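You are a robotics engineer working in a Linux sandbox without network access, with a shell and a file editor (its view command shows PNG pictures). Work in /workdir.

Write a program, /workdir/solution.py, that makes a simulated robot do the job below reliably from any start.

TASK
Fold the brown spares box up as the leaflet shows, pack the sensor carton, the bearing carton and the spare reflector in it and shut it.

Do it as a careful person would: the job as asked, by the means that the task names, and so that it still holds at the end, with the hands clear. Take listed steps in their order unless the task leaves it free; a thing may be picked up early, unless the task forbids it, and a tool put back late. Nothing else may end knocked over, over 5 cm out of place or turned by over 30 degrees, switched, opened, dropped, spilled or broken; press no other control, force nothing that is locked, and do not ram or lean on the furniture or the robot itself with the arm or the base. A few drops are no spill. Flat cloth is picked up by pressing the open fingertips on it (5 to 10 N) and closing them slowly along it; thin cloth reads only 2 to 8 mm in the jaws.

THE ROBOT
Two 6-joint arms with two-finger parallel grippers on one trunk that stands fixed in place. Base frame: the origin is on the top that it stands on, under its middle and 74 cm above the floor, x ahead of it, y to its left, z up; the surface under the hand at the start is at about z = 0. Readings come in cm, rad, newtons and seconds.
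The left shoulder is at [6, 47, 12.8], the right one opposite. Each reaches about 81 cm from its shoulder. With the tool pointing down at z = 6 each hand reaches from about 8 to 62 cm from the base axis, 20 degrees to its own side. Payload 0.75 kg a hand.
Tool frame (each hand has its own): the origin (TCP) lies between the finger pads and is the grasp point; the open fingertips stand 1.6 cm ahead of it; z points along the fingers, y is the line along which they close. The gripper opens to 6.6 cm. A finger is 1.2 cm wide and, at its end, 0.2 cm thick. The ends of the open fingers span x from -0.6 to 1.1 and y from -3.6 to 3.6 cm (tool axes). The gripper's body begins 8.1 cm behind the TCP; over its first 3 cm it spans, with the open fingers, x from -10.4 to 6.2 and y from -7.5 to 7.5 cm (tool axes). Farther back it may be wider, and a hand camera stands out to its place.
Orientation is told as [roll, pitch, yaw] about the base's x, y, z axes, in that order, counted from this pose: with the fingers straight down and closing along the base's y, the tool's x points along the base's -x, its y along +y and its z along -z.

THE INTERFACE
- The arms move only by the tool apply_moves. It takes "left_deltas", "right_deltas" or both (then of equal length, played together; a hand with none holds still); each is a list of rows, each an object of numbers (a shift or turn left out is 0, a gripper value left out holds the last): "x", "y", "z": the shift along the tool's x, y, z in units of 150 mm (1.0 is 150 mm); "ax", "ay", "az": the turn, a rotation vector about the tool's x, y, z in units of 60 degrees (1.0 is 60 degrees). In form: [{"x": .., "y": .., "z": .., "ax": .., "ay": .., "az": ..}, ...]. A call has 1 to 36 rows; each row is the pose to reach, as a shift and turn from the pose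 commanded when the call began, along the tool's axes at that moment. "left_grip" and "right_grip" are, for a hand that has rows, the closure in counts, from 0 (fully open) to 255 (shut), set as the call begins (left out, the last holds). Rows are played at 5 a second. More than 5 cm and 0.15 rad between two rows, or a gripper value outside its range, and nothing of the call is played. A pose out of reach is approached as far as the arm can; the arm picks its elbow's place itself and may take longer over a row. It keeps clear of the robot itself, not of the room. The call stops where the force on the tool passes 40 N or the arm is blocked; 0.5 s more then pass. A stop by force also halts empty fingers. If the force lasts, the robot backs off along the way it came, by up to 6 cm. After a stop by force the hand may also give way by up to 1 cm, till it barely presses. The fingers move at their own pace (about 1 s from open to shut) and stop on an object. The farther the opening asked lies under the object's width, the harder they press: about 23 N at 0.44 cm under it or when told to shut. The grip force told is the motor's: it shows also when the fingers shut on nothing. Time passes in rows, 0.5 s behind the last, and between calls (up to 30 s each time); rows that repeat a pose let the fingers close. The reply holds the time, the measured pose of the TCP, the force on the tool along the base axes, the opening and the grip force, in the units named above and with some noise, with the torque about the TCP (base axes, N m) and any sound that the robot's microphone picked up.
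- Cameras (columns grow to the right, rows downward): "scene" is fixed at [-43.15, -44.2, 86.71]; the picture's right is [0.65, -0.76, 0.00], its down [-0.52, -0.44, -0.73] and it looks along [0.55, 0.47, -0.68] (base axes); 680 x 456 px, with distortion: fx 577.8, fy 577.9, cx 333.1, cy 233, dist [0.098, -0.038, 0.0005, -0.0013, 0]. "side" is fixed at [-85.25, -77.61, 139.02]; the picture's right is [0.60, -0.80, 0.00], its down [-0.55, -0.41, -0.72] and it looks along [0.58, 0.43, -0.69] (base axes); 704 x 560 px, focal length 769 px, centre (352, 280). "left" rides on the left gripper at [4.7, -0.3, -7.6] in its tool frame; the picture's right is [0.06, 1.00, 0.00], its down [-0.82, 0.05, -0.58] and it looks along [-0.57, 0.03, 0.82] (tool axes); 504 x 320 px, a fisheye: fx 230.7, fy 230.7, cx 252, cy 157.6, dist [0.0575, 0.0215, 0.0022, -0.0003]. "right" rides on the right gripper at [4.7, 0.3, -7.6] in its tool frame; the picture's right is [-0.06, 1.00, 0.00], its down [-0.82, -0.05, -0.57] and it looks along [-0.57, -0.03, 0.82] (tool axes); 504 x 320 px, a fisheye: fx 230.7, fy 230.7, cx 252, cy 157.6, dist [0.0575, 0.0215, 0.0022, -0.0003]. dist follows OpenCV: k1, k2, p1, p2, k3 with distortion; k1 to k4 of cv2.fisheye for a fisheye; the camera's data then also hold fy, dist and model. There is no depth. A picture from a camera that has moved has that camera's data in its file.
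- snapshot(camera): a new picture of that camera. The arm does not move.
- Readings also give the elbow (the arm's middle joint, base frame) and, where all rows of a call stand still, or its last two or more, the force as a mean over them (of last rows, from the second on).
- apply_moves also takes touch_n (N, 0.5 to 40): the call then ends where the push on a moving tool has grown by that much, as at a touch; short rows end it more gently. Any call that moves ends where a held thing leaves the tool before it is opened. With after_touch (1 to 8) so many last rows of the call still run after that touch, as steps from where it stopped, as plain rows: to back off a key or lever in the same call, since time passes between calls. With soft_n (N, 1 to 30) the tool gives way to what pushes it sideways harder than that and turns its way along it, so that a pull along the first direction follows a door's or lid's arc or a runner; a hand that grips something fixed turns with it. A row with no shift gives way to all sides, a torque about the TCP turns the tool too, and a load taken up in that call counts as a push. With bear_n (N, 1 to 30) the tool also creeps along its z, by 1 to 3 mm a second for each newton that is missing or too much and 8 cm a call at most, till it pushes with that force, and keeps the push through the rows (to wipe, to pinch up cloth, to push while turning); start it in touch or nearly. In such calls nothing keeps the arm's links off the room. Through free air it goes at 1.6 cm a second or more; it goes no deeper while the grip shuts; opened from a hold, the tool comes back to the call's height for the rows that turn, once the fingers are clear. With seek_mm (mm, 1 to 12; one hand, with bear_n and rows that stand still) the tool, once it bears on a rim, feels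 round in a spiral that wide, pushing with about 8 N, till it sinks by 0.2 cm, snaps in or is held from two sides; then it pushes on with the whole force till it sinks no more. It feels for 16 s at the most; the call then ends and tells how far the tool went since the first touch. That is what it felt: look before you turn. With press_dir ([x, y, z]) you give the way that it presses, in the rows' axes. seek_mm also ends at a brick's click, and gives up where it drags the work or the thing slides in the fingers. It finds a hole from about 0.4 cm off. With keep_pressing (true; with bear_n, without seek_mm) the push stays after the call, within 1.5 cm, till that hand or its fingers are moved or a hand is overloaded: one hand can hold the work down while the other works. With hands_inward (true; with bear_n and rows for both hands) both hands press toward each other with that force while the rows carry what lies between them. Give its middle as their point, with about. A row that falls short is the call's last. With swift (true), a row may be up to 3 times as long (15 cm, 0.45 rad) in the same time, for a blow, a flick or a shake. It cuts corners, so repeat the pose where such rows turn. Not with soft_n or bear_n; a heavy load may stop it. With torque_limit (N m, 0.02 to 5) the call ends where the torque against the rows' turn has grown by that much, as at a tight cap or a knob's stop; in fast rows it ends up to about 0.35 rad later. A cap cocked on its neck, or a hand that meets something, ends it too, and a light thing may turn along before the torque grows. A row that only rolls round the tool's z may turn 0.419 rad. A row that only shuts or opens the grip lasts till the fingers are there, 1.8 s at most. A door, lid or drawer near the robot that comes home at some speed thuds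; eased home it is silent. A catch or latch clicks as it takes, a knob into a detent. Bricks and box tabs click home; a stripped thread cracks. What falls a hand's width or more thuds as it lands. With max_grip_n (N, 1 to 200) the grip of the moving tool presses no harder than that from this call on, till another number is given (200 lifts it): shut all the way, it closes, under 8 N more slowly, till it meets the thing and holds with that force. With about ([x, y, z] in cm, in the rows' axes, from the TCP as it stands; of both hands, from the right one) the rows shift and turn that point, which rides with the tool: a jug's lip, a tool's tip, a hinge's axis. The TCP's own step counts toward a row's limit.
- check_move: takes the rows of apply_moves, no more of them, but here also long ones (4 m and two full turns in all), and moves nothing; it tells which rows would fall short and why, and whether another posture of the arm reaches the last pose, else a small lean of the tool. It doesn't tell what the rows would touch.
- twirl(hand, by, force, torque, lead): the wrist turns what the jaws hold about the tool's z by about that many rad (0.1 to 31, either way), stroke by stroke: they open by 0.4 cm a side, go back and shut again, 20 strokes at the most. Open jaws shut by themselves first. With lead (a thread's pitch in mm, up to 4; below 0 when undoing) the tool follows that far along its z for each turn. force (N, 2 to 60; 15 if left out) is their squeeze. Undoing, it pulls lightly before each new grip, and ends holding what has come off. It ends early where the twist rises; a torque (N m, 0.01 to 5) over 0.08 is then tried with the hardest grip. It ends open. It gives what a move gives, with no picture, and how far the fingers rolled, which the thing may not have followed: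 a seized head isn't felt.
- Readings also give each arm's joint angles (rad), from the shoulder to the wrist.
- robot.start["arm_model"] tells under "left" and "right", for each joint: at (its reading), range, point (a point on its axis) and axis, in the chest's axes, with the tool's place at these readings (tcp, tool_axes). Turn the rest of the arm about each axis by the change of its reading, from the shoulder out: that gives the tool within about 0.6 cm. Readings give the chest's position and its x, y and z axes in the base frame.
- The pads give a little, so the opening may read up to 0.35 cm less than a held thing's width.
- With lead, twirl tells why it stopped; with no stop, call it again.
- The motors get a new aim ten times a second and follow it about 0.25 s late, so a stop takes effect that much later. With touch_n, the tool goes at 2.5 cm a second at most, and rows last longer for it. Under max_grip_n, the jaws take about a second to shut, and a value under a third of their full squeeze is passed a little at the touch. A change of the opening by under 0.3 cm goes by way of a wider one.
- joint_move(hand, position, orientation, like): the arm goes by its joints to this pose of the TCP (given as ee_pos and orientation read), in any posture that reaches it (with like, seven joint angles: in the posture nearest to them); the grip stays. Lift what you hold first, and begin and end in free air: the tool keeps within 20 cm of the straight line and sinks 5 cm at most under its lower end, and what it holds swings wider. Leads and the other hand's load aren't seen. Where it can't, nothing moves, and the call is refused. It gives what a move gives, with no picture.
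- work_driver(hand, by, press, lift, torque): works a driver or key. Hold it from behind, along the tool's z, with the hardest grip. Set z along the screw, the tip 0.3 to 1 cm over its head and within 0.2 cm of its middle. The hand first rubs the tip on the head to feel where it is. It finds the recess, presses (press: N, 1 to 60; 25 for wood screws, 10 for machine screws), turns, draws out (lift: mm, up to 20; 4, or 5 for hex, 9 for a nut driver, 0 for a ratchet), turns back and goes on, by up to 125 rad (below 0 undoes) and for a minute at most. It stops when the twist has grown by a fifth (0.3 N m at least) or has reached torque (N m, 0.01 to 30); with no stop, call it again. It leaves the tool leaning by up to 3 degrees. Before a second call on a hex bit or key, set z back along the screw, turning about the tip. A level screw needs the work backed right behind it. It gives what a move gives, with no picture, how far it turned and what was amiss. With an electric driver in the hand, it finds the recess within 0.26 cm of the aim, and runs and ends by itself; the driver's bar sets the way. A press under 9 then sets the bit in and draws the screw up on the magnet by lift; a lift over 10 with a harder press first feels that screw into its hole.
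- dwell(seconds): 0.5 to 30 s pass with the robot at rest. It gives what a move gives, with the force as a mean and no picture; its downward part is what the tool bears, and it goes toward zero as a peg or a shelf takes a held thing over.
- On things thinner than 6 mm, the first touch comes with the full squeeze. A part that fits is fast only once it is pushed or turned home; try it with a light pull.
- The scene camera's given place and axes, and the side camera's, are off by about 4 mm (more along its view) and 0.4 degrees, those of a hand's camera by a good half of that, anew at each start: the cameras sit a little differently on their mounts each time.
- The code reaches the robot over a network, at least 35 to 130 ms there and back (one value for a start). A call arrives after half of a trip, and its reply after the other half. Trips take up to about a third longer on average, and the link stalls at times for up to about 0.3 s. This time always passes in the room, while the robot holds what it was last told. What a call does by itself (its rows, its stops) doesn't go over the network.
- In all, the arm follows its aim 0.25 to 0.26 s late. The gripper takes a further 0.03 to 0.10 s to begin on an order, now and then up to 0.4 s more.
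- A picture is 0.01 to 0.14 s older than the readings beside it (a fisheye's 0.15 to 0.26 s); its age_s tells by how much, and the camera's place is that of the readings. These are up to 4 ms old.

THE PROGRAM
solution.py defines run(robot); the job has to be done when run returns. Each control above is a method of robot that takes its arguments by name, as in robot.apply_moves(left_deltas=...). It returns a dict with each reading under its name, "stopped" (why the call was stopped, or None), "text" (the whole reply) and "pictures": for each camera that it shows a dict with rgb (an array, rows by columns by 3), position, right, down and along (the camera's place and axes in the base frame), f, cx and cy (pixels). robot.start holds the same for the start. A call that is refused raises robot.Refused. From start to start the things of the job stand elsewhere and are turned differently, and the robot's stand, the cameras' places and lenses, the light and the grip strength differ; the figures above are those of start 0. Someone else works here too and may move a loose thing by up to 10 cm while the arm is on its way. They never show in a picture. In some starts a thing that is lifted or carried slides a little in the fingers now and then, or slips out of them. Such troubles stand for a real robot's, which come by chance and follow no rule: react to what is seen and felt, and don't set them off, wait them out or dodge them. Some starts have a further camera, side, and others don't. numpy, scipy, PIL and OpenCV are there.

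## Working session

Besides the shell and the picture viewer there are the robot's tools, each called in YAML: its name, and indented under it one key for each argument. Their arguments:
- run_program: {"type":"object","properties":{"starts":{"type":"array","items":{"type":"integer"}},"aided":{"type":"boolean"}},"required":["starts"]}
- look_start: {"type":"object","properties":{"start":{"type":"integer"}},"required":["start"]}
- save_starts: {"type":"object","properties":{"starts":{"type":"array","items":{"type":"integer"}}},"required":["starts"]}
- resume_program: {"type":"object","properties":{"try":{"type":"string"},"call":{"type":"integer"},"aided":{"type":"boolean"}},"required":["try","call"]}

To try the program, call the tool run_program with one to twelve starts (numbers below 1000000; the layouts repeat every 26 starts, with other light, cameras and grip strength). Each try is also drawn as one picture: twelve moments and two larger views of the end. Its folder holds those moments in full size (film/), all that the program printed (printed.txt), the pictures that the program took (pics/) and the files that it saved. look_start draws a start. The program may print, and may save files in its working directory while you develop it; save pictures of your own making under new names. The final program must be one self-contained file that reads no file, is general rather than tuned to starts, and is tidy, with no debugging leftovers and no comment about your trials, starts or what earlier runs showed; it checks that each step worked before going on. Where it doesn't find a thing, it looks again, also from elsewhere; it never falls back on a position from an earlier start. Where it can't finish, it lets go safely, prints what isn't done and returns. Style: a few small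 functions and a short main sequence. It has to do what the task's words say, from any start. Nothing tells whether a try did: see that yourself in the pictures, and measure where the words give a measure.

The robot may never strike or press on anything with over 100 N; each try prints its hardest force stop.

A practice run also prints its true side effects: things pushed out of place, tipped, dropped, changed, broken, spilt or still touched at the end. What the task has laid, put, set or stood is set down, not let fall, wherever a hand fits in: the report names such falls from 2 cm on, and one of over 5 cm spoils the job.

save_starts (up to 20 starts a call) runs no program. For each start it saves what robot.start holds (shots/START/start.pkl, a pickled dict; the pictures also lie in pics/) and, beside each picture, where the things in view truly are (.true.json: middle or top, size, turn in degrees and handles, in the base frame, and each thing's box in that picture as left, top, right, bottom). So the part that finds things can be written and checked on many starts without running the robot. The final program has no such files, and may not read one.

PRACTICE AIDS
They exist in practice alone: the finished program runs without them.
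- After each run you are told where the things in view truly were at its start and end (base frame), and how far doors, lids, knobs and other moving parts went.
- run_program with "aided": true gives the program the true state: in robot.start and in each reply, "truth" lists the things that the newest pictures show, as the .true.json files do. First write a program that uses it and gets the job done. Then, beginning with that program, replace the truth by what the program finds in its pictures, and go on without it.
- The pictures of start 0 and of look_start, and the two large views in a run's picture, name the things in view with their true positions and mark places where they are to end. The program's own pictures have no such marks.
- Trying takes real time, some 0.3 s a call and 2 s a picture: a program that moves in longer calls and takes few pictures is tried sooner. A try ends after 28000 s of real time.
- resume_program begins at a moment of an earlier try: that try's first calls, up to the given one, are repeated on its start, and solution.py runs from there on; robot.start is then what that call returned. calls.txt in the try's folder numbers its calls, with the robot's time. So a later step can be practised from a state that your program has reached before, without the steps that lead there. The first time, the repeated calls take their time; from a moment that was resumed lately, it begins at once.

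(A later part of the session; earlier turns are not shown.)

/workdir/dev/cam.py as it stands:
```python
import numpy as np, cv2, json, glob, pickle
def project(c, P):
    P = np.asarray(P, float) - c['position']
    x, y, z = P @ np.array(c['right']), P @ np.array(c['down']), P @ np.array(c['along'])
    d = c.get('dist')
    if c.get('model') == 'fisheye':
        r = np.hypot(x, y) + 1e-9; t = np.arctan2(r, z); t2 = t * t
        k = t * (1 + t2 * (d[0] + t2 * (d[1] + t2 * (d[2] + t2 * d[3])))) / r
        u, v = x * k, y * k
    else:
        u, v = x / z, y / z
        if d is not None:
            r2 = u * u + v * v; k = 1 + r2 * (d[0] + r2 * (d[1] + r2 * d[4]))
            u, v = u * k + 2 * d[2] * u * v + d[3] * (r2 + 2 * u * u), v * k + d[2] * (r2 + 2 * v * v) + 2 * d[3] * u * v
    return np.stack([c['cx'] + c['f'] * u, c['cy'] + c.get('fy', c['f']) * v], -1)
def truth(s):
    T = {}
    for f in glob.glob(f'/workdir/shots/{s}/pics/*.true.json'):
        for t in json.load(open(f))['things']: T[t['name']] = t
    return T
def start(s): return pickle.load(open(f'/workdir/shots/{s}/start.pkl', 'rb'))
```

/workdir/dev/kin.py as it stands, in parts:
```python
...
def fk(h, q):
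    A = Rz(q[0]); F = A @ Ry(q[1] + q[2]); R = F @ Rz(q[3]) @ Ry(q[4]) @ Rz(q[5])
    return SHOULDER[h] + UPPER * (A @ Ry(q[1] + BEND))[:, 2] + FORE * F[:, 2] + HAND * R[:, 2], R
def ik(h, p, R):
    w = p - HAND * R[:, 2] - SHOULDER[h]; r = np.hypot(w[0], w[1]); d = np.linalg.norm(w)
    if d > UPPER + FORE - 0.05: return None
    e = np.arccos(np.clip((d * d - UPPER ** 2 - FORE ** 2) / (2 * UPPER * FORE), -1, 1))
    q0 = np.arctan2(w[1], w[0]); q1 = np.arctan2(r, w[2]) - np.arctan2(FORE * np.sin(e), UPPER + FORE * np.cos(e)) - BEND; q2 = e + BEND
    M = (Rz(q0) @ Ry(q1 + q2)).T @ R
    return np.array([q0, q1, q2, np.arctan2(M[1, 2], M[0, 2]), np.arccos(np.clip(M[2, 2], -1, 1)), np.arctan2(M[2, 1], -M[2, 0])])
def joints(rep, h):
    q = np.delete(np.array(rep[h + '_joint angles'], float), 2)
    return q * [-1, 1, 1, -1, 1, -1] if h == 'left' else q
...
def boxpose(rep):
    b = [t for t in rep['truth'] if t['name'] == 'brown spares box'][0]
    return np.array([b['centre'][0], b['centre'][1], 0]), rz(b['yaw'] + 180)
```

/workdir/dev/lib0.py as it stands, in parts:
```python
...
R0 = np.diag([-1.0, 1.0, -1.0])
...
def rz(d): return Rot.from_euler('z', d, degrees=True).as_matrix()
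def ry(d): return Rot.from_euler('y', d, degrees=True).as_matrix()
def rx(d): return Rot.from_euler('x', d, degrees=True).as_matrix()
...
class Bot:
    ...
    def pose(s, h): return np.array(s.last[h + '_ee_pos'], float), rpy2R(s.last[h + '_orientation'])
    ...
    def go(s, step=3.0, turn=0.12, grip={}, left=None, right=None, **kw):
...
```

View /workdir/pics/m.png

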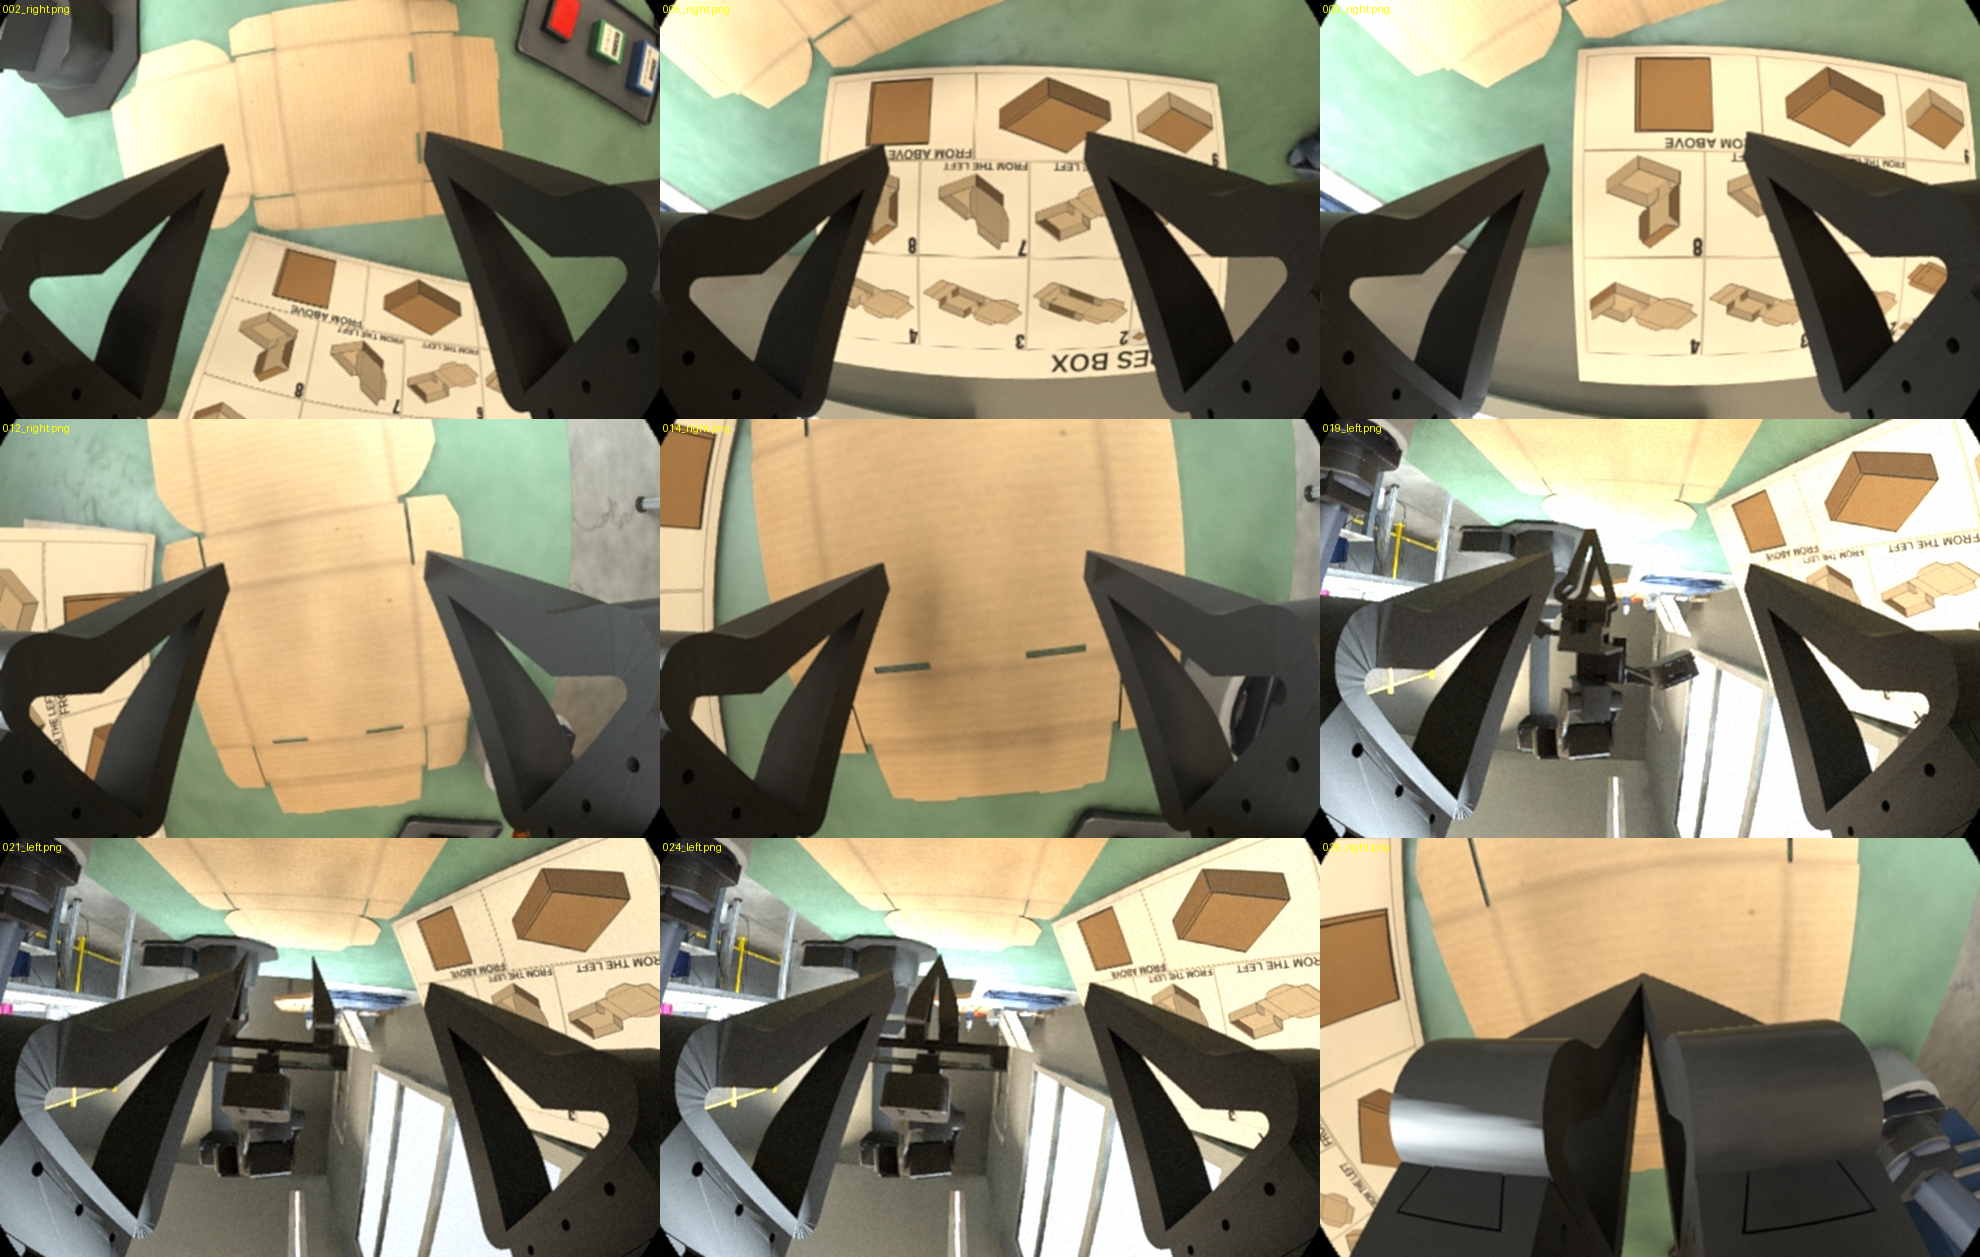

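```bash
cd /workdir; cat > dev/e3.py <<'E'
def run(robot):
    b = Bot(robot); rng = np.random.default_rng(1); D = []; P = []
    home = {'left': ([30, 40, 25], R0), 'right': ([30, -45, 25], R0)}
    b.go(left=[home['left']], right=[home['right']])
    for h, sg in (('right', 1), ('left', -1)):
        for k in range(14):
            while True:
                p = np.array([rng.uniform(14, 26), rng.uniform(-22, 0) if sg > 0 else rng.uniform(-12, 6), rng.uniform(6, 20)])
                R = rx(sg * rng.uniform(-25, 30)) @ ry(rng.uniform(-20, 25)) @ rz(sg * 90 + rng.uniform(-100, 100) * (k % 2)) @ R0
                q = ik(h, p, R)
                if q is not None and q[2] > 0.6 and 0.3 < q[4] < 2.05 and abs(q[5]) < 2.6 and q[1] < 1.1: break
            for j in range(6):
                if j:
                    q = q + rng.choice([-1, 1], 6) * [.04, .045, .05, .08, .05, .05] * (1 if j % 2 else 0) if j % 2 else q0
                else: q0 = q
                prev = joints(b.last, h)
                b.go(**{h: [fk(h, q)]}, step=3 if j == 0 else 1.0)
                D.append((h, j, q, prev, joints(b.last, h), b.pose(h), b.last[h + '_force']))
                if j in (0, 5) and (j == 5 or k < 5):
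                    r = robot.snapshot(camera=h); P.append((h, b.pose(h), joints(b.last, h), r['pictures'][h], q))
        b.go(**{h: [([24, -sg * 15, 22], rz(sg * 60) @ R0), home[h]]})
    pickle.dump((D, P, robot.start['truth']), open('cal.pkl', 'wb'))
E
cat dev/lib0.py dev/kin.py dev/e3.py > solution.py
```

```text
(no output)
```

run_program:
  starts: [0,24]
  aided: true

```text
start 0: the program ran to its end; ended at 277 s after 209 calls; force stops 0; side effects: none; picture: runs/005_start0/film.png
truly, at the start (base frame, cm): brown spares box middle [19.5, -9.6, 0.2], turned -175.0 degrees; sensor carton middle [10.7, 32.7, 1.5], turned -14.0 degrees; brown spares box inside top [19.5, -9.7, 0.3], turned -175.0 degrees; bearing carton middle [8.3, 25.0, 1.4], turned -14.0 degrees; spare reflector middle [5.9, 17.4, 1.3], turned -21.0 degrees; orange wiper middle [35.2, 45.7, 1.9], its own corners [[25.3, 43.6, 2.6], [26.5, 51.3, 0.1], [45.1, 55.6, 0.1], [32.3, 41.2, 1.0]], 28% lying open; brown spares box lid flap middle [22.2, -39.7, 0.2], turned to 0.0 degrees (shut 90.0, open 0.0); brown spares box left lid wing middle [31.4, -29.5, 0.2], turned to 0.0 degrees (shut 90.0, open 0.0); blue t-shirt middle [57.2, 47.6, 4.6], its own corners (two of the hem, then the upper outer ends) [[47.3, 51.9, 0.2], [50.5, 50.0, 0.1], [47.5, 43.6, 3.1], [47.5, 45.1, 0.4]], the middle of its top edge [63.0, 45.4, 7.9], 13% lying open; brown spares box lid middle [21.3, -30.1, 0.2], turned to 0.0 degrees (shut 90.0, open 0.0); brown spares box left back ear middle [31.4, -19.0, 0.2], turned to 0.0 degrees (shut 90.0, open 0.0); brown spares box right lid wing middle [11.4, -31.3, 0.2], turned to 0.0 degrees (shut 90.0, open 0.0); brown spares box back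 wall middle [20.4, -20.1, 0.2], turned to -0.0 degrees (shut 90.0, open 0.0); spares tray middle [8.3, 25.0, 0.7], turned -17.0 degrees; brown spares box left side middle [30.5, -8.6, 0.2], turned to 0.0 degrees (shut 90.0, open 0.0); leaflet middle [48.7, -5.2, 13.3], turned -106.0 degrees
truly, at the end (base frame, cm): brown spares box middle [19.4, -9.5, 0.2], turned -175.0 degrees; sensor carton middle [10.7, 32.7, 1.5], turned -14.0 degrees; brown spares box inside top [19.5, -9.7, 0.3], turned -175.0 degrees; bearing carton middle [8.3, 25.0, 1.4], turned -14.0 degrees; spare reflector middle [5.9, 17.4, 1.3], turned -21.0 degrees; orange wiper middle [35.2, 45.7, 1.9], its own corners [[25.3, 43.6, 2.6], [26.5, 51.3, 0.1], [45.1, 55.6, 0.1], [32.3, 41.2, 1.0]], 28% lying open; brown spares box lid flap middle [22.2, -39.6, 0.2], turned to 0.0 degrees (shut 90.0, open 0.0); brown spares box left lid wing middle [31.4, -29.5, 0.2], turned to 0.0 degrees (shut 90.0, open 0.0); brown spares box lid middle [21.3, -30.1, 0.2], turned to 0.0 degrees (shut 90.0, open 0.0); brown spares box right lid wing middle [11.3, -31.3, 0.2], turned to 0.0 degrees (shut 90.0, open 0.0); blue t-shirt middle [57.2, 47.6, 4.6], its own corners (two of the hem, then the upper outer ends) [[47.3, 51.9, 0.2], [50.5, 50.0, 0.1], [47.5, 43.6, 3.1], [47.5, 45.1, 0.4]], the middle of its top edge [63.0, 45.4, 7.9], 13% lying open; spares tray middle [8.3, 25.0, 0.7], turned -17.0 degrees; brown spares box left back ear middle [31.4, -19.0, 0.2], turned to 0.0 degrees (shut 90.0, open 0.0); brown spares box back wall middle [20.4, -20.1, 0.2], turned to -0.0 degrees (shut 90.0, open 0.0); brown spares box right back ear middle [9.4, -21.0, 0.2], turned to -0.0 degrees (shut 90.0, open 0.0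); brown spares box inner wall middle [18.0, 6.4, 0.2], turned to 0.0 degrees (shut 90.0, open 0.0)
truly, parts that move: brown spares box lid flap turns from 90 (shut) to 0 (open) degrees: 0 at the start, 0 to 0 on the way, 0 at the end; brown spares box left lid wing turns from 90 (shut) to 0 (open) degrees: 0 at the start, 0 to 0 on the way, 0 at the end; brown spares box lid turns from 90 (shut) to 0 (open) degrees: 0 at the start, 0 to 0 on the way, 0 at the end; brown spares box left back ear turns from 90 (shut) to 0 (open) degrees: 0 at the start, 0 to 0 on the way, 0 at the end; brown spares box right lid wing turns from 90 (shut) to 0 (open) degrees: 0 at the start, 0 to 0 on the way, 0 at the end; brown spares box back wall turns from 90 (shut) to 0 (open) degrees: -0 at the start, -0 to -0 on the way, -0 at the end; brown spares box left side turns from 90 (shut) to 0 (open) degrees: 0 at the start, 0 to 0 on the way, 0 at the end; brown spares box right back ear turns from 90 (shut) to 0 (open) degrees: 0 at the start, 0 to 0 on the way, -0 at the end

start 24: the program ran to its end; ended at 277 s after 209 calls; force stops 0; side effects: none; picture: runs/005_start24/film.png
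truly, at the start (base frame, cm): brown spares box middle [16.3, -11.5, 0.2], turned 178.0 degrees; sensor carton middle [5.3, 26.3, 1.5], turned 88.0 degrees; brown spares box inside top [16.3, -11.7, 0.3], turned 178.0 degrees; bearing carton middle [13.2, 25.7, 1.4], turned 88.0 degrees; spare reflector middle [21.2, 25.0, 1.3], turned 81.0 degrees; orange wiper middle [35.2, 45.7, 1.9], its own corners [[25.3, 43.6, 2.6], [26.5, 51.3, 0.1], [45.1, 55.6, 0.1], [32.3, 41.2, 1.0]], 28% lying open; brown spares box left lid wing middle [25.5, -32.8, 0.2], turned to 0.0 degrees (shut 90.0, open 0.0); brown spares box lid flap middle [15.1, -41.7, 0.2], turned to 0.0 degrees (shut 90.0, open 0.0); blue t-shirt middle [57.2, 47.6, 4.6], its own corners (two of the hem, then the upper outer ends) [[47.3, 51.9, 0.2], [50.5, 50.0, 0.1], [47.5, 43.6, 3.1], [47.5, 45.1, 0.4]], the middle of its top edge [63.0, 45.4, 7.9], 13% lying open; spares tray middle [13.2, 25.7, 0.7], turned 85.0 degrees; brown spares box left back ear middle [26.9, -22.4, 0.2], turned to 0.0 degrees (shut 90.0, open 0.0); brown spares box lid middle [15.5, -32.1, 0.2], turned to 0.0 degrees (shut 90.0, open 0.0); leaflet middle [49.7, -12.0, 13.3], turned -94.0 degrees; brown spares box back wall middle [15.9, -22.1, 0.2], turned to -0.0 degrees (shut 90.0, open 0.0); brown spares box left side middle [27.3, -11.9, 0.2], turned to 0.0 degrees (shut 90.0, open 0.0); brown spares box right lid wing middle [5.4, -32.0, 0.2], turned to 0.0 degrees (shut 90.0, open 0.0)
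truly, at the end (base frame, cm): brown spares box middle [16.0, -11.4, 0.2], turned 178.0 degrees; sensor carton middle [5.3, 26.3, 1.5], turned 88.0 degrees; brown spares box inside top [16.0, -11.6, 0.3], turned 178.0 degrees; bearing carton middle [13.2, 25.7, 1.4], turned 88.0 degrees; spare reflector middle [21.2, 25.0, 1.3], turned 81.0 degrees; orange wiper middle [35.2, 45.7, 1.9], its own corners [[25.3, 43.6, 2.6], [26.5, 51.3, 0.1], [45.1, 55.6, 0.1], [32.3, 41.2, 1.0]], 28% lying open; brown spares box left lid wing middle [25.5, -32.6, 0.2], turned to 0.0 degrees (shut 90.0, open 0.0); brown spares box lid flap middle [15.2, -41.6, 0.2], turned to 0.0 degrees (shut 90.0, open 0.0); brown spares box lid middle [15.4, -32.0, 0.2], turned to 0.0 degrees (shut 90.0, open 0.0); spares tray middle [13.2, 25.7, 0.7], turned 85.0 degrees; brown spares box left back ear middle [26.8, -22.2, 0.2], turned to 0.0 degrees (shut 90.0, open 0.0); blue t-shirt middle [57.2, 47.6, 4.6], its own corners (two of the hem, then the upper outer ends) [[47.3, 51.9, 0.2], [50.5, 50.0, 0.1], [47.5, 43.6, 3.1], [47.5, 45.1, 0.4]], the middle of its top edge [63.0, 45.4, 7.9], 13% lying open; brown spares box back wall middle [15.7, -22.0, 0.2], turned to -0.0 degrees (shut 90.0, open 0.0); brown spares box right lid wing middle [5.4, -32.0, 0.2], turned to -0.0 degrees (shut 90.0, open 0.0); leaflet middle [49.7, -12.0, 13.3], turned -94.0 degrees; brown spares box left side middle [27.1, -11.7, 0.2], turned to 0.0 degrees (shut 90.0, open 0.0)
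truly, parts that move: brown spares box left lid wing turns from 90 (shut) to 0 (open) degrees: 0 at the start, 0 to 0 on the way, 0 at the end; brown spares box lid flap turns from 90 (shut) to 0 (open) degrees: 0 at the start, 0 to 0 on the way, 0 at the end; brown spares box left back ear turns from 90 (shut) to 0 (open) degrees: 0 at the start, 0 to 0 on the way, 0 at the end; brown spares box lid turns from 90 (shut) to 0 (open) degrees: 0 at the start, 0 to 0 on the way, 0 at the end; brown spares box back wall turns from 90 (shut) to 0 (open) degrees: -0 at the start, -0 to -0 on the way, -0 at the end; brown spares box left side turns from 90 (shut) to 0 (open) degrees: 0 at the start, 0 to 0 on the way, 0 at the end; brown spares box right lid wing turns from 90 (shut) to 0 (open) degrees: 0 at the start, 0 to 0 on the way, -0 at the end; brown spares box front wall turns from 90 (shut) to 0 (open) degrees: -0 at the start, -0.1 to -0 on the way, -0 at the end
```

```bash
cd /workdir; cat > dev/an3.py <<'E'
exec(open('dev/lib0.py').read()); exec(open('dev/kin.py').read())
for s in (0,24):
  D,P,T=pickle.load(open(f'runs/005_start{s}/cal.pkl','rb'))
  print('fk err',np.abs([fk(d[0],d[4])[0]-d[5][0] for d in D]).max(0))
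  for h in ('right','left'):
    E=[d for d in D if d[0]==h]
    q=np.array([d[2] for d in E]); m=np.array([d[4] for d in E]); pv=np.array([d[3] for d in E]); jj=np.array([d[1] for d in E])
    e=(m-q)*1000; sg=np.sign(q-pv); ok=np.abs(e).max(1)<80
    print(s,h,ok.sum(),len(ok), ''.join('x.'[int(o)] for o in ok))
    for j in range(6):
        print('  j',j,*[f"{nm}: +{e[k&ok&(sg[:,j]>0),j].mean():6.1f} sd {e[k&ok&(sg[:,j]>0),j].std():4.1f}  -{e[k&ok&(sg[:,j]<0),j].mean():6.1f} sd {e[k&ok&(sg[:,j]<0),j].std():4.1f}  |" for nm,k in (('small',jj>0),('big',jj==0))])
E
python3 dev/an3.py 2>/dev/null
```

```text
fk err [0.08 0.08 0.12]
0 right 84 84 ....................................................................................
  j 0 small: +  -3.2 sd  3.0  -   6.1 sd  3.3  | big: +  -2.2 sd  2.1  -   2.0 sd  6.1  |
  j 1 small: +   2.2 sd  3.4  -  23.3 sd  4.9  | big: +   1.8 sd  4.3  -  16.8 sd  7.0  |
  j 2 small: +  -7.0 sd  3.7  -  12.2 sd  3.8  | big: +  -5.8 sd  2.8  -  15.7 sd  3.6  |
  j 3 small: + -24.9 sd  7.2  - -17.8 sd  6.4  | big: + -22.2 sd  6.4  - -18.7 sd  6.7  |
  j 4 small: +  -2.1 sd  3.9  -   4.3 sd  4.3  | big: +  -6.5 sd  6.0  -   4.8 sd  5.6  |
  j 5 small: +   2.5 sd  6.6  -  14.2 sd  7.1  | big: +   1.0 sd  4.5  -  15.6 sd  5.6  |
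0 left 84 84 ....................................................................................
  j 0 small: +  -5.9 sd  2.2  -   4.1 sd  2.5  | big: +  -3.4 sd  2.7  -   0.8 sd  3.7  |
  j 1 small: +   5.8 sd  5.2  -  32.7 sd  5.9  | big: +   7.2 sd  5.2  -  22.5 sd 10.1  |
  j 2 small: +  -5.2 sd  6.5  -   9.9 sd  8.6  | big: +   6.2 sd 22.7  -  10.1 sd  6.3  |
  j 3 small: +  14.4 sd  3.2  -  22.5 sd  3.7  | big: +  12.0 sd  3.3  -  22.0 sd  4.4  |
  j 4 small: +   1.1 sd  5.1  -   5.9 sd  4.6  | big: +   2.9 sd  3.2  -  -1.4 sd  9.3  |
  j 5 small: + -10.3 sd  5.2  -   3.6 sd  4.2  | big: +  -8.9 sd  7.6  -   3.2 sd  8.0  |
fk err [0.09 0.1  0.11]
24 right 84 84 ....................................................................................
  j 0 small: +  -1.3 sd  2.3  -   7.0 sd  2.9  | big: +   0.1 sd  3.2  -   4.7 sd  7.2  |
  j 1 small: +   3.1 sd  3.3  -  22.6 sd  5.2  | big: +   1.6 sd  3.8  -  17.4 sd  6.2  |
  j 2 small: +  -5.8 sd  3.9  -  10.0 sd  3.6  | big: +  -6.4 sd  2.8  -  13.9 sd  4.9  |
  j 3 small: + -26.5 sd  8.2  - -18.4 sd  7.1  | big: + -23.4 sd  4.4  - -20.2 sd 11.1  |
  j 4 small: +  -2.1 sd  4.0  -   3.1 sd  3.8  | big: +  -3.2 sd  4.4  -   4.1 sd  5.2  |
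  j 5 small: +   5.5 sd  6.8  -  15.8 sd  8.4  | big: +   7.1 sd 10.0  -  15.1 sd  7.6  |
24 left 84 84 ....................................................................................
  j 0 small: +  -4.6 sd  2.0  -   4.3 sd  2.9  | big: +  -4.2 sd  2.1  -   3.1 sd  3.2  |
  j 1 small: +   5.7 sd  4.7  -  33.9 sd  5.6  | big: +   5.8 sd  2.2  -  27.9 sd  6.3  |
  j 2 small: +  -8.6 sd  5.9  -  11.0 sd  6.8  | big: +  -7.2 sd  5.8  -  14.5 sd  4.2  |
  j 3 small: +  12.4 sd  2.8  -  20.4 sd  3.9  | big: +  10.5 sd  3.9  -  20.0 sd  6.5  |
  j 4 small: +   2.8 sd  4.6  -   7.1 sd  4.2  | big: +  -0.5 sd  5.1  -   6.8 sd  4.1  |
  j 5 small: +  -7.8 sd  4.5  -   3.5 sd  3.9  | big: +  -6.9 sd  4.7  -   3.9 sd  6.6  |
```

```bash
cd /workdir; cat > dev/trk0.py <<'E'
import sys; sys.path.insert(0,'/workdir/dev')
from cam import *
from scipy.optimize import least_squares
exec(open('/workdir/dev/lib0.py').read()); exec(open('/workdir/dev/kin.py').read())
HALF=[(0,18.35),(3.1,18.35),(3.3,18.6),(6.3,18.6),(6.5,18.35),(8.15,18.35),(8.4,13.65),None,(8.95,13.8),(12.2,13.8),(13.3,11.8),(13.3,7.8),None,(13.45,7.8),(13.45,-7.8),None,(13.3,-7.8),(13.3,-11.3),(12.2,-13.2),(8.95,-13.2),None,(8.4,-13.3),(10.2,-14.8),(12.2,-18),(12.2,-26),(8.3,-27.8),None,(8.0,-28.25),(6.5,-32.2),(0,-32.2)]
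def outline(step=0.5):
    P,N=[],[]
    for a,b in zip(HALF[:-1],HALF[1:]):
        if a is None or b is None: continue
        a,b=np.array(a),np.array(b);L=np.linalg.norm(b-a);n=int((L-0.4)/step)
        for k in range(n):
            p=a+(b-a)*(0.2+(L-.4)*(k+.5)/n)/L; d=(b-a)/L
            for s in (1,-1): P.append([s*p[0],p[1],0.3]); N.append([-s*d[1],d[0],0])
    return np.array(P),np.array(N)
def sample(img,uv):
    uv=uv.astype(np.float32); return cv2.remap(img,uv[...,0],uv[...,1],cv2.INTER_LINEAR,borderValue=0)
def moved(c,x,about):
    R=Rot.from_rotvec(x[3:]).as_matrix(); d=dict(c)
    d['position']=about+x[:3]+R@(c['position']-about)
    for k in ('right','down','along'): d[k]=R@c[k]
    return d
def edges(c,img,P,N,rng):
    uv=project(c,P); T=np.cross(N,[0,0,1.]); t=project(c,P+.1*T)-uv; n=np.c_[t[:,1],-t[:,0]]; n/=np.linalg.norm(n,axis=1)[:,None]
    n*=np.sign(((project(c,P+.1*N)-uv)*n).sum(1))[:,None]
    s=np.arange(-rng-4,rng+4.1,.5); pr=sample(img,uv[:,None]+s[None,:,None]*n[:,None])
    f=(pr[...,0]-pr[...,1])/(pr.sum(2)+30); g=(pr[...,0]-pr[...,2])/(pr.sum(2)+30)
    sc=(f[:,4:-12]-f[:,12:-4])*((f[:,:-16]>0.0)&(g[:,:-16]>0.04)&(f[:,16:]<-0.025))
    k=sc.argmax(1); i=np.arange(len(k)); ok=sc[i,k]>0.03
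    w=pr[i[:,None],k[:,None]+np.arange(17)]; d=w[:,0]-w[:,-1]
    a=((w-w[:,-1:])*d[:,None]).sum(2)/((d*d).sum(1)[:,None]+1e-6)
    fw=f[i[:,None],k[:,None]+np.arange(17)]; a=(fw-fw[:,-1:])/(fw[:,:1]-fw[:,-1:]+1e-9)
    off=s[k]+(a.clip(0,1).sum(1)-.5)*.5
    return ok,uv+off[:,None]*n,n
def fit(c,o,B,about,x=None):
    P,N=outline(); P=o+P@B.T; N=N@B.T; P[((c['position']-P)*N).sum(1)>0,2]=0.0
    img=c['rgb'].astype(np.float32); x=np.zeros(6) if x is None else x
    for rng in (35,15,6,3):
        ok,m,n=edges(moved(c,x,about),img,P,N,rng)
        f=lambda x:np.r_[((project(moved(c,x,about),P[ok])-m[ok])*n[ok]).sum(1),x[:3]*.5,x[3:]*5]
        r=least_squares(f,x,loss='cauchy',f_scale=max(.6,rng/6)); x=r.x
    C=np.linalg.inv(r.jac.T@r.jac)
    return x,ok.sum(),np.median(np.abs(r.fun)),np.sqrt(np.diag(C))
E
cat > dev/an4.py <<'E'
from trk0 import *
acc=0;W=0;out={}
for s in (0,24):
  D,Pc,T=pickle.load(open(f'/workdir/runs/005_start{s}/cal.pkl','rb')); o,B=boxpose({'truth':T})
  for i,(h,(p,R),q,c,qc) in enumerate(Pc):
    x,n,e,sd=fit(c,o,B,p)
    if s==0 or i%3==0: print(s,h[0],n,f'{e:.2f}','dp',x[:3],'rot',np.degrees(x[3:]),'tool',np.degrees(R.T@x[3:]),'sd',sd[:3].max().round(2),'q',q)
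    if n>60 and e<.6:
        Y,X=np.meshgrid(np.arange(-34,20,1/36),np.arange(0,15,1/36)); cc=moved(c,x,p)
        for sg in (1,-1):
            P=o+np.stack([sg*X,Y,X*0+.3],-1)@B.T; im=sample(c['rgb'].astype(np.float32),project(cc,P))
            w=cv2.erode((((im.max(2)-im.min(2))>20)&(im.max(2)>70)).astype(np.uint8),np.ones((3,3))); w=cv2.erode(cv2.dilate(w,np.ones((21,21))),np.ones((45,45)))
            w=w/np.linalg.norm(P-cc['position'],axis=2)**6; acc=acc+im*w[...,None]; W=W+w
M=(acc/(W[...,None]+1e-20)).astype(np.float32); M=(M+1.0*(M-cv2.GaussianBlur(M,(0,0),6))).clip(0,255).astype(np.uint8)
for y in range(-34,20):
    if y%2==0: cv2.putText(M,str(y),((y+34)*36-8,535),0,.4,(255,255,255))
    for x in range(15): cv2.circle(M,((y+34)*36,x*36),1,(0,0,255),-1)
cv2.imwrite('/workdir/pics/blank2.png',M[...,::-1])
E
cd dev; python3 an4.py
```

```text
0 r 62 0.12 dp [ 0.27 -0.8   0.02] rot [-1.05  0.36  0.59] tool [-0.57  1.   -0.49] sd 0.23 q [ 1.25  0.24  1.87  0.04  0.57 -0.32]
0 r 64 0.21 dp [ 0.09 -0.38 -0.48] rot [-0.75 -0.68  0.94] tool [ 0.03  0.63 -1.23] sd 0.26 q [ 1.29  0.22  1.82  0.13  0.52 -0.38]
0 r 119 0.13 dp [-0.32  0.2  -0.25] rot [ 0.65  1.59 -0.33] tool [-0.57 -1.66  0.01] sd 0.13 q [ 1.25  0.05  1.94 -0.23  1.35 -1.12]
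0 r 141 0.14 dp [-0.22 -0.48 -0.43] rot [-1.69  2.07  0.21] tool [-2.39 -0.59 -1.06] sd 0.11 q [ 1.29  0.    1.99 -0.31  1.31 -1.09]
0 r 107 0.10 dp [-0.19  0.26 -0.24] rot [-1.66 -0.28  3.34] tool [-0.72  2.05 -3.05] sd 0.15 q [ 0.92 -0.22  2.13  0.31  1.1  -0.82]
0 r 124 0.15 dp [-0.43  0.4   0.02] rot [-0.1   0.37  1.68] tool [-0.71  0.27 -1.55] sd 0.13 q [ 0.88 -0.19  2.17  0.23  1.05 -0.76]
0 r 113 0.12 dp [-0.02 -0.69 -0.33] rot [0.93 1.28 0.4 ] tool [-0.5  -1.19 -1.  ] sd 0.19 q [ 1.12  0.38  1.33  0.13  1.82 -1.02]
0 r 79 0.12 dp [-0.23 -0.63  0.11] rot [0.9  0.21 0.31] tool [ 0.4  -0.61 -0.65] sd 0.2 q [ 1.16  0.42  1.37  0.21  1.78 -1.07]
0 r 134 0.15 dp [-0.23  0.89 -0.06] rot [-1.16  0.51  3.73] tool [-1.4   2.12 -3.01] sd 0.17 q [ 0.87 -0.24  2.15  0.4   1.28 -0.88]
0 r 143 0.15 dp [-0.23  0.41  0.08] rot [0.54 0.6  1.55] tool [-0.75 -0.   -1.58] sd 0.12 q [ 0.83 -0.21  2.2   0.32  1.32 -0.83]
0 r 82 0.09 dp [-0.63 -0.41 -0.49] rot [0.57 0.55 1.13] tool [-0.52 -0.78 -1.01] sd 0.43 q [ 1.11  0.01  1.7   0.39  1.28 -1.22]
0 r 92 0.30 dp [-0.03 -0.3  -0.27] rot [-1.7   0.13  0.94] tool [ 0.25  1.6  -1.1 ] sd 0.1 q [ 1.25  0.25  1.72 -0.21  1.5  -0.27]
0 r 79 0.11 dp [ 0.58 -0.18 -0.45] rot [-0.78 -0.13  1.86] tool [-0.13  0.96 -1.77] sd 0.19 q [ 1.22 -0.09  2.21  0.06  0.47  0.53]
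0 r 79 0.12 dp [ 0.24 -0.17 -0.01] rot [-0.13  1.2   2.19] tool [-0.93  0.38 -2.29] sd 0.24 q [ 1.22  0.47  1.26  0.03  1.54 -0.27]
0 r 84 0.19 dp [-0.6   0.75  0.45] rot [-2.59 -1.89 -0.41] tool [ 2.78 -1.53  0.6 ] sd 0.28 q [1.12 0.13 1.66 0.21 1.32 0.91]
0 r 87 0.13 dp [ 0.1   0.23 -0.25] rot [-0.82  0.    1.47] tool [-0.28  0.62 -1.54] sd 0.27 q [ 1.03 -0.01  2.18 -0.03  0.66 -0.33]
0 r 51 0.20 dp [ 0.23 -2.63 -5.09] rot [ 3.95 10.65 -2.31] tool [ -3.91 -10.64  -2.4 ] sd 1.89 q [ 1.06  0.23  1.48  0.34  1.9  -1.35]
0 r 84 0.16 dp [ 2.55 -0.77 -2.65] rot [ 4.69 -0.56  7.89] tool [-3.16 -6.67 -5.48] sd 0.51 q [ 1.16 -0.09  2.28 -0.31  0.44 -0.06]
0 r 112 0.20 dp [ 0.09 -0.15 -0.7 ] rot [-1.35  0.7   1.64] tool [-0.43  1.08 -1.92] sd 0.13 q [ 1.29  0.19  1.65 -0.19  1.56 -0.48]
0 l 91 0.29 dp [-0.    0.26  1.03] rot [-2.16  3.73  3.88] tool [ 2.52 -2.39 -4.65] sd 0.11 q [-1.29  0.08  1.83 -0.15  0.98  0.34]
0 l 144 0.32 dp [-0.6  -0.53  0.66] rot [-3.19  3.45  2.06] tool [ 3.04 -3.12 -2.7 ] sd 0.09 q [-1.26  0.07  1.85 -0.09  1.03  0.32]
0 l 70 0.12 dp [-0.52  0.09  0.83] rot [-2.46  1.3   0.36] tool [ 2.28 -1.62 -0.2 ] sd 0.26 q [-1.13  0.38  1.28 -0.46  1.23  0.02]
0 l 63 0.13 dp [-0.21 -0.33  1.18] rot [-3.48  1.56  0.68] tool [ 3.22 -2.16 -0.11] sd 0.26 q [-1.1   0.42  1.23 -0.54  1.27 -0.04]
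0 l 88 0.18 dp [-0.59 -0.27  0.33] rot [-2.72  5.19  2.88] tool [ 5.4  -1.71 -3.25] sd 0.08 q [-1.43  0.52  1.36  0.36  1.3   0.05]
0 l 84 0.19 dp [-0.71 -0.28  0.24] rot [-2.15  3.67  1.95] tool [ 4.02 -1.35 -1.98] sd 0.05 q [-1.4   0.56  1.42  0.29  1.25 -0.  ]
0 l 72 0.39 dp [-1.21 -0.05 -0.1 ] rot [-4.84  2.1   1.49] tool [-0.43 -5.38 -1.  ] sd 0.17 q [-1.23  0.76  0.86  0.17  1.81  0.93]
0 l 83 0.30 dp [-0.35 -0.32  0.03] rot [-2.5   3.61  1.02] tool [ 1.8  -4.11  0.42] sd 0.16 q [-1.26  0.75  0.88  0.09  1.87  0.89]
0 l 57 0.22 dp [-0.03 -0.64  1.17] rot [-1.85  2.12  0.98] tool [ 1.72 -2.2  -1.02] sd 0.24 q [-1.11  0.5   1.51 -0.44  1.03  0.72]
0 l 78 0.23 dp [ 0.08 -0.67  1.17] rot [-3.32  2.87  2.97] tool [ 1.99 -4.09 -2.73] sd 0.05 q [-1.14  0.52  1.55 -0.36  0.98  0.68]
0 l 64 0.20 dp [-0.67  0.25  0.2 ] rot [-3.2   1.11  1.01] tool [ 2.97 -0.92 -1.68] sd 0.58 q [-1.21  0.37  1.47 -0.12  0.81 -0.71]
0 l 82 0.14 dp [-0.3  -0.17  0.16] rot [-1.67  3.75  0.28] tool [ 3.72 -1.75  0.17] sd 0.26 q [-1.44  0.65  0.83  0.1   1.81  0.17]
0 l 64 0.26 dp [-0.28  0.99 -2.22] rot [-2.68 -8.51 -1.7 ] tool [-0.04 -8.38  3.5 ] sd 1.0 q [-1.39  0.46  1.67  0.3   0.67 -1.18]
0 l 51 0.26 dp [11.18  0.68 -0.12] rot [-4.69 35.42  1.85] tool [35.5  -4.34  0.75] sd 0.32 q [-1.51  0.66  0.94  0.19  1.63  0.06]
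0 l 61 0.18 dp [-0.82 -0.46  0.46] rot [-2.99  3.25  0.38] tool [ 1.76 -4.07 -0.15] sd 0.25 q [-1.21  0.89  0.63 -0.06  1.66  0.78]
0 l 47 0.28 dp [ 0.04 -0.12  0.85] rot [-3.38  3.25  0.81] tool [ 2.69 -3.92  0.11] sd 0.38 q [-1.31  0.65  0.78 -0.45  1.65  0.35]
0 l 101 0.27 dp [-0.19 -0.64  0.71] rot [-2.84  4.01  1.17] tool [ 5.04 -0.21  0.09] sd 0.12 q [-1.26  0.86  0.74 -0.18  1.74 -0.29]
0 l 27 0.28 dp [ 1.24  9.96 -1.55] rot [-9.38 11.81  8.31] tool [  7.8  -12.93  -8.27] sd 0.22 q [-1.1   0.48  1.39 -0.46  1.16  0.74]
0 l 46 0.97 dp [ 2.33  1.38 -0.97] rot [-4.81 15.38  9.63] tool [  5.07 -16.95  -6.28] sd 0.63 q [-1.25  0.61  1.05 -0.24  1.67  1.18]
24 r 52 0.10 dp [ 0.76 -1.07  0.18] rot [-1.13  0.59 -0.26] tool [-0.42  1.18  0.35] sd 0.24 q [ 1.25  0.23  1.88  0.05  0.57 -0.33]
24 r 120 0.18 dp [ 0.69 -0.08 -0.08] rot [-2.09  2.19 -0.62] tool [-3.03 -0.46 -0.4 ] sd 0.09 q [ 1.3   0.    2.   -0.31  1.31 -1.08]
24 r 122 0.17 dp [ 0.4  -0.28  0.23] rot [-0.78  0.72  0.42] tool [-1.    0.43 -0.37] sd 0.21 q [ 1.13  0.38  1.34  0.14  1.83 -1.02]
24 r 134 0.19 dp [0.61 0.16 0.3 ] rot [-0.34  1.21  1.17] tool [-1.3   0.71 -0.87] sd 0.11 q [ 0.84 -0.21  2.2   0.32  1.32 -0.82]
24 r 80 0.12 dp [ 0.88 -0.8  -0.42] rot [-1.29  0.71  1.12] tool [ 0.17  1.66 -0.8 ] sd 0.32 q [ 1.21 -0.09  2.21  0.07  0.47  0.52]
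24 r 80 0.12 dp [ 0.77 -0.25 -0.  ] rot [-0.76  0.57  1.15] tool [-0.74  0.71 -1.09] sd 0.29 q [ 1.04 -0.01  2.19 -0.04  0.65 -0.33]
24 r 108 0.19 dp [ 0.78 -0.26 -0.05] rot [-1.69  0.42  0.59] tool [-0.57  1.52 -0.86] sd 0.17 q [ 1.29  0.19  1.65 -0.18  1.56 -0.48]
24 l 132 0.17 dp [-0.44 -0.42 -0.81] rot [-0.15 -3.97  0.32] tool [-3.23 -1.85  1.43] sd 0.17 q [-1.13  0.38  1.28 -0.46  1.23  0.02]
24 l 76 0.15 dp [-0.48 -1.3   0.13] rot [-1.8  -2.41 -1.86] tool [-2.41 -2.36  1.05] sd 0.08 q [-1.4   0.56  1.42  0.29  1.25 -0.  ]
24 l 123 0.19 dp [-0.24 -0.63 -0.25] rot [ 0.65 -3.78 -1.18] tool [-3.26  1.25  1.98] sd 0.04 q [-1.11  0.51  1.5  -0.44  1.03  0.72]
24 l 124 0.21 dp [ 0.44 -1.32 -0.36] rot [-1.76 -2.38 -0.3 ] tool [-2.43 -1.71 -0.22] sd 0.16 q [-1.44  0.65  0.82  0.1   1.82  0.17]
24 l 119 0.15 dp [-0.3  -1.31 -0.6 ] rot [-0.93 -2.83 -0.28] tool [-2.96  0.31  0.33] sd 0.06 q [-1.2   0.88  0.65 -0.06  1.65  0.78]
24 l 106 0.20 dp [ 0.04 -1.06 -0.45] rot [-0.6  -3.07  0.16] tool [-2.98 -0.16  0.97] sd 0.12 q [-1.1   0.48  1.39 -0.46  1.17  0.74]
```

View /workdir/pics/blank2.png

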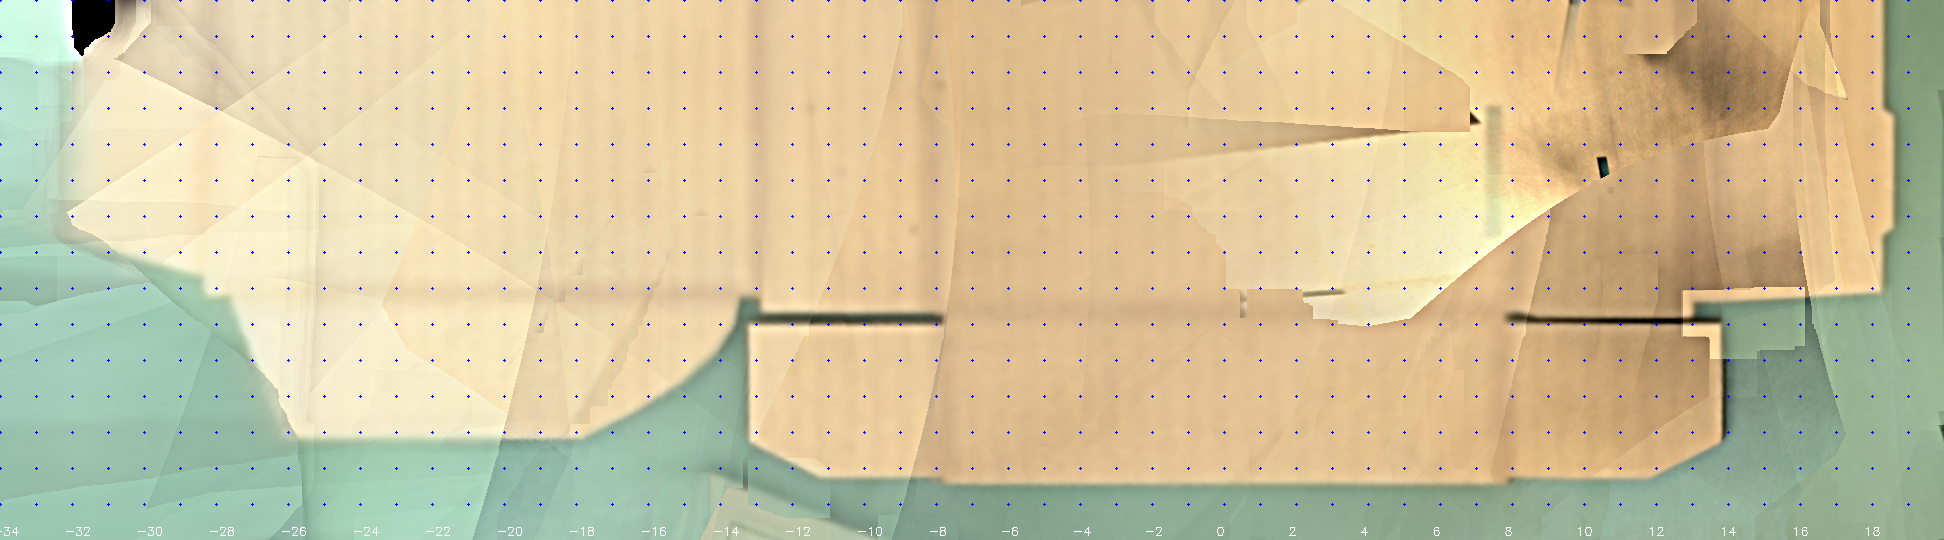

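```bash
cd /workdir/dev; sed -i 's/(8.4,-13.3),(10.2,-14.8),(12.2,-18),(12.2,-26),(8.3,-27.8),None,(8.0,-28.25),(6.5,-32.2),(0,-32.2)/(8.3,-13.45),(9.3,-13.85),(10.3,-14.9),(11.3,-16.4),(12.17,-18),(12.17,-26.1),(8.25,-27.65),None,(7.7,-28.3),(6.5,-32.25),(0,-32.25)/' trk0.py; cat > an5.py <<'E'
from trk0 import *
for s in (0,24):
  D,Pc,T=pickle.load(open(f'/workdir/runs/005_start{s}/cal.pkl','rb')); o,B=boxpose({'truth':T})
  for i,(h,(p,R),q,c,qc) in enumerate(Pc):
    x,n,e,sd=fit(c,o,B,p)
    d=[d for d in D if np.allclose(d[4],q)][0]
    if sd[:3].max()<.25 and n>60 and (h=='right' or s==24):
        dq=ik(h,p+x[:3],Rot.from_rotvec(x[3:]).as_matrix()@R)-ik(h,p,R)
        print(s,h[0],' '.join(f"{'-+'[int(a>0)]}:{1000*b:4.0f}" for a,b in zip(q-d[3],dq)),' q',q.round(1))
E
python3 an5.py
```

```text
0 r +: -16 +: -12 -:  11 +:  19 -:  22 -: -39  q [ 1.3  0.2  1.9  0.   0.6 -0.3]
0 r -:  -8 -:   4 +:  -0 -:  30 +:  -9 -: -15  q [ 1.3  0.   1.9 -0.2  1.4 -1.1]
0 r +: -14 -:  14 +:  -3 -:  27 -:  18 +: -38  q [ 1.3  0.   2.  -0.3  1.3 -1.1]
0 r -:  20 -:  27 +: -24 +: -22 -:  25 +: -25  q [ 0.9 -0.2  2.1  0.3  1.1 -0.8]
0 r -:  16 +:   8 +:  -9 -:   5 -:   9 +: -14  q [ 0.9 -0.2  2.2  0.2  1.1 -0.8]
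0 r +: -12 +: -23 -:  47 -:  14 +: -26 -: -26  q [ 1.1  0.4  1.3  0.1  1.8 -1. ]
0 r +:  -4 +: -32 +:  44 +:   4 -: -23 -: -16  q [ 1.2  0.4  1.4  0.2  1.8 -1.1]
0 r -:  32 -:  48 +: -46 +: -11 -:  30 +: -20  q [ 0.9 -0.2  2.2  0.4  1.3 -0.9]
0 r -:   9 +:  10 +:  -9 -:  11 +:   6 +: -22  q [ 0.8 -0.2  2.2  0.3  1.3 -0.8]
0 r +:   4 +:  11 -:   2 +: -10 -:  13 +: -12  q [ 1.3  0.2  1.7 -0.2  1.5 -0.3]
0 r -: -28 -:  14 -:  -4 +:  56 +:   5 -:-106  q [ 1.2 -0.1  2.2  0.1  0.5  0.5]
0 r -: -12 +:   6 +:  -8 +:  12 -:  13 +: -52  q [ 1.2  0.5  1.3  0.   1.5 -0.3]
0 r -:  -1 -:  16 -:   6 +:  -4 +:  -1 -: -29  q [ 1.3  0.2  1.6 -0.2  1.6 -0.5]
24 r -: -20 -:  25 +: -38 -:  13 +:  24 -: -18  q [ 1.3  0.   1.9 -0.2  1.4 -1.1]
24 r +: -36 -:  33 +: -38 -:  25 -:  39 +: -48  q [ 1.3  0.   2.  -0.3  1.3 -1.1]
24 r -: -17 -:  39 +: -41 +: -12 -:  53 +: -45  q [ 0.9 -0.2  2.1  0.3  1.1 -0.8]
24 r -: -19 +:  30 +: -37 -:   7 -:  44 +: -33  q [ 0.9 -0.2  2.2  0.2  1.  -0.8]
24 r +: -12 +:  10 -: -17 -:  -1 +:  28 -: -17  q [ 1.1  0.4  1.3  0.1  1.8 -1. ]
24 r +: -14 +:  11 +: -24 +:  -9 -:  39 -: -13  q [ 1.2  0.4  1.4  0.2  1.8 -1.1]
24 r -: -15 -:  36 +: -41 +:  -7 -:  45 +: -23  q [ 0.9 -0.2  2.2  0.4  1.3 -0.9]
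24 r -: -18 +:  29 +: -35 -:   2 +:  35 +: -30  q [ 0.8 -0.2  2.2  0.3  1.3 -0.8]
24 r +: -23 +:  21 -: -31 +:  -5 -:  35 +: -36  q [ 1.3  0.2  1.7 -0.2  1.5 -0.3]
24 r +: -27 +:   6 +: -15 +:  -2 +:  38 -: -30  q [1.1 0.1 1.7 0.2 1.3 0.9]
24 r -: -17 -:  19 -: -20 +:  -9 +:  26 -: -31  q [ 1.3  0.2  1.6 -0.2  1.6 -0.5]
24 l -: -23 +:  -5 -:  10 -:  48 -: -41 +: -47  q [-1.3  0.1  1.8 -0.2  1.   0.4]
24 l +: -39 -:  11 +:  -3 +:  48 +: -48 -: -41  q [-1.3  0.1  1.9 -0.1  1.   0.3]
24 l +: -36 +: -12 -:  36 -:  66 +: -69 -: -22  q [-1.1  0.4  1.3 -0.5  1.2  0. ]
24 l +: -32 +:   3 -:   9 -:  58 +: -61 -: -31  q [-1.1  0.4  1.2 -0.5  1.3 -0. ]
24 l -: -22 +:  12 +: -21 +:  24 +: -30 +: -25  q [-1.4  0.5  1.4  0.4  1.3  0. ]
24 l +: -30 +:  11 +: -18 -:  44 -: -24 -: -23  q [-1.4  0.6  1.4  0.3  1.2 -0. ]
24 l -: -35 -:  19 +: -23 -:  52 +: -29 -: -29  q [-1.3  0.7  0.9  0.1  1.9  0.9]
24 l +: -35 -:   7 +: -16 -:  73 -: -23 -: -39  q [-1.1  0.5  1.5 -0.4  1.   0.7]
24 l -: -24 +:   4 +:   3 +:  40 -: -47 -: -21  q [-1.1  0.5  1.6 -0.4  1.   0.7]
24 l -: -13 -:  33 +: -45 -:  43 -: -24 -:  -6  q [-1.4  0.7  0.8  0.1  1.8  0.2]
24 l -: -25 -:  34 +: -46 -:  48 +: -29 -: -15  q [-1.5  0.7  0.9  0.2  1.6  0.1]
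24 l +: -27 -:  38 -: -55 +:  41 +: -16 +: -19  q [-1.2  0.9  0.6 -0.1  1.7  0.8]
24 l +: -23 +:  22 +: -37 +:  38 +: -30 -: -14  q [-1.3  0.9  0.7 -0.2  1.8 -0.3]
24 l -: -26 +:  14 -: -16 +:  44 +: -45 -: -25  q [-1.1  0.5  1.4 -0.5  1.2  0.7]
24 l -: -24 -:  19 -: -13 +:  34 -: -36 +: -23  q [-1.3  0.6  1.  -0.2  1.7  1.2]
```

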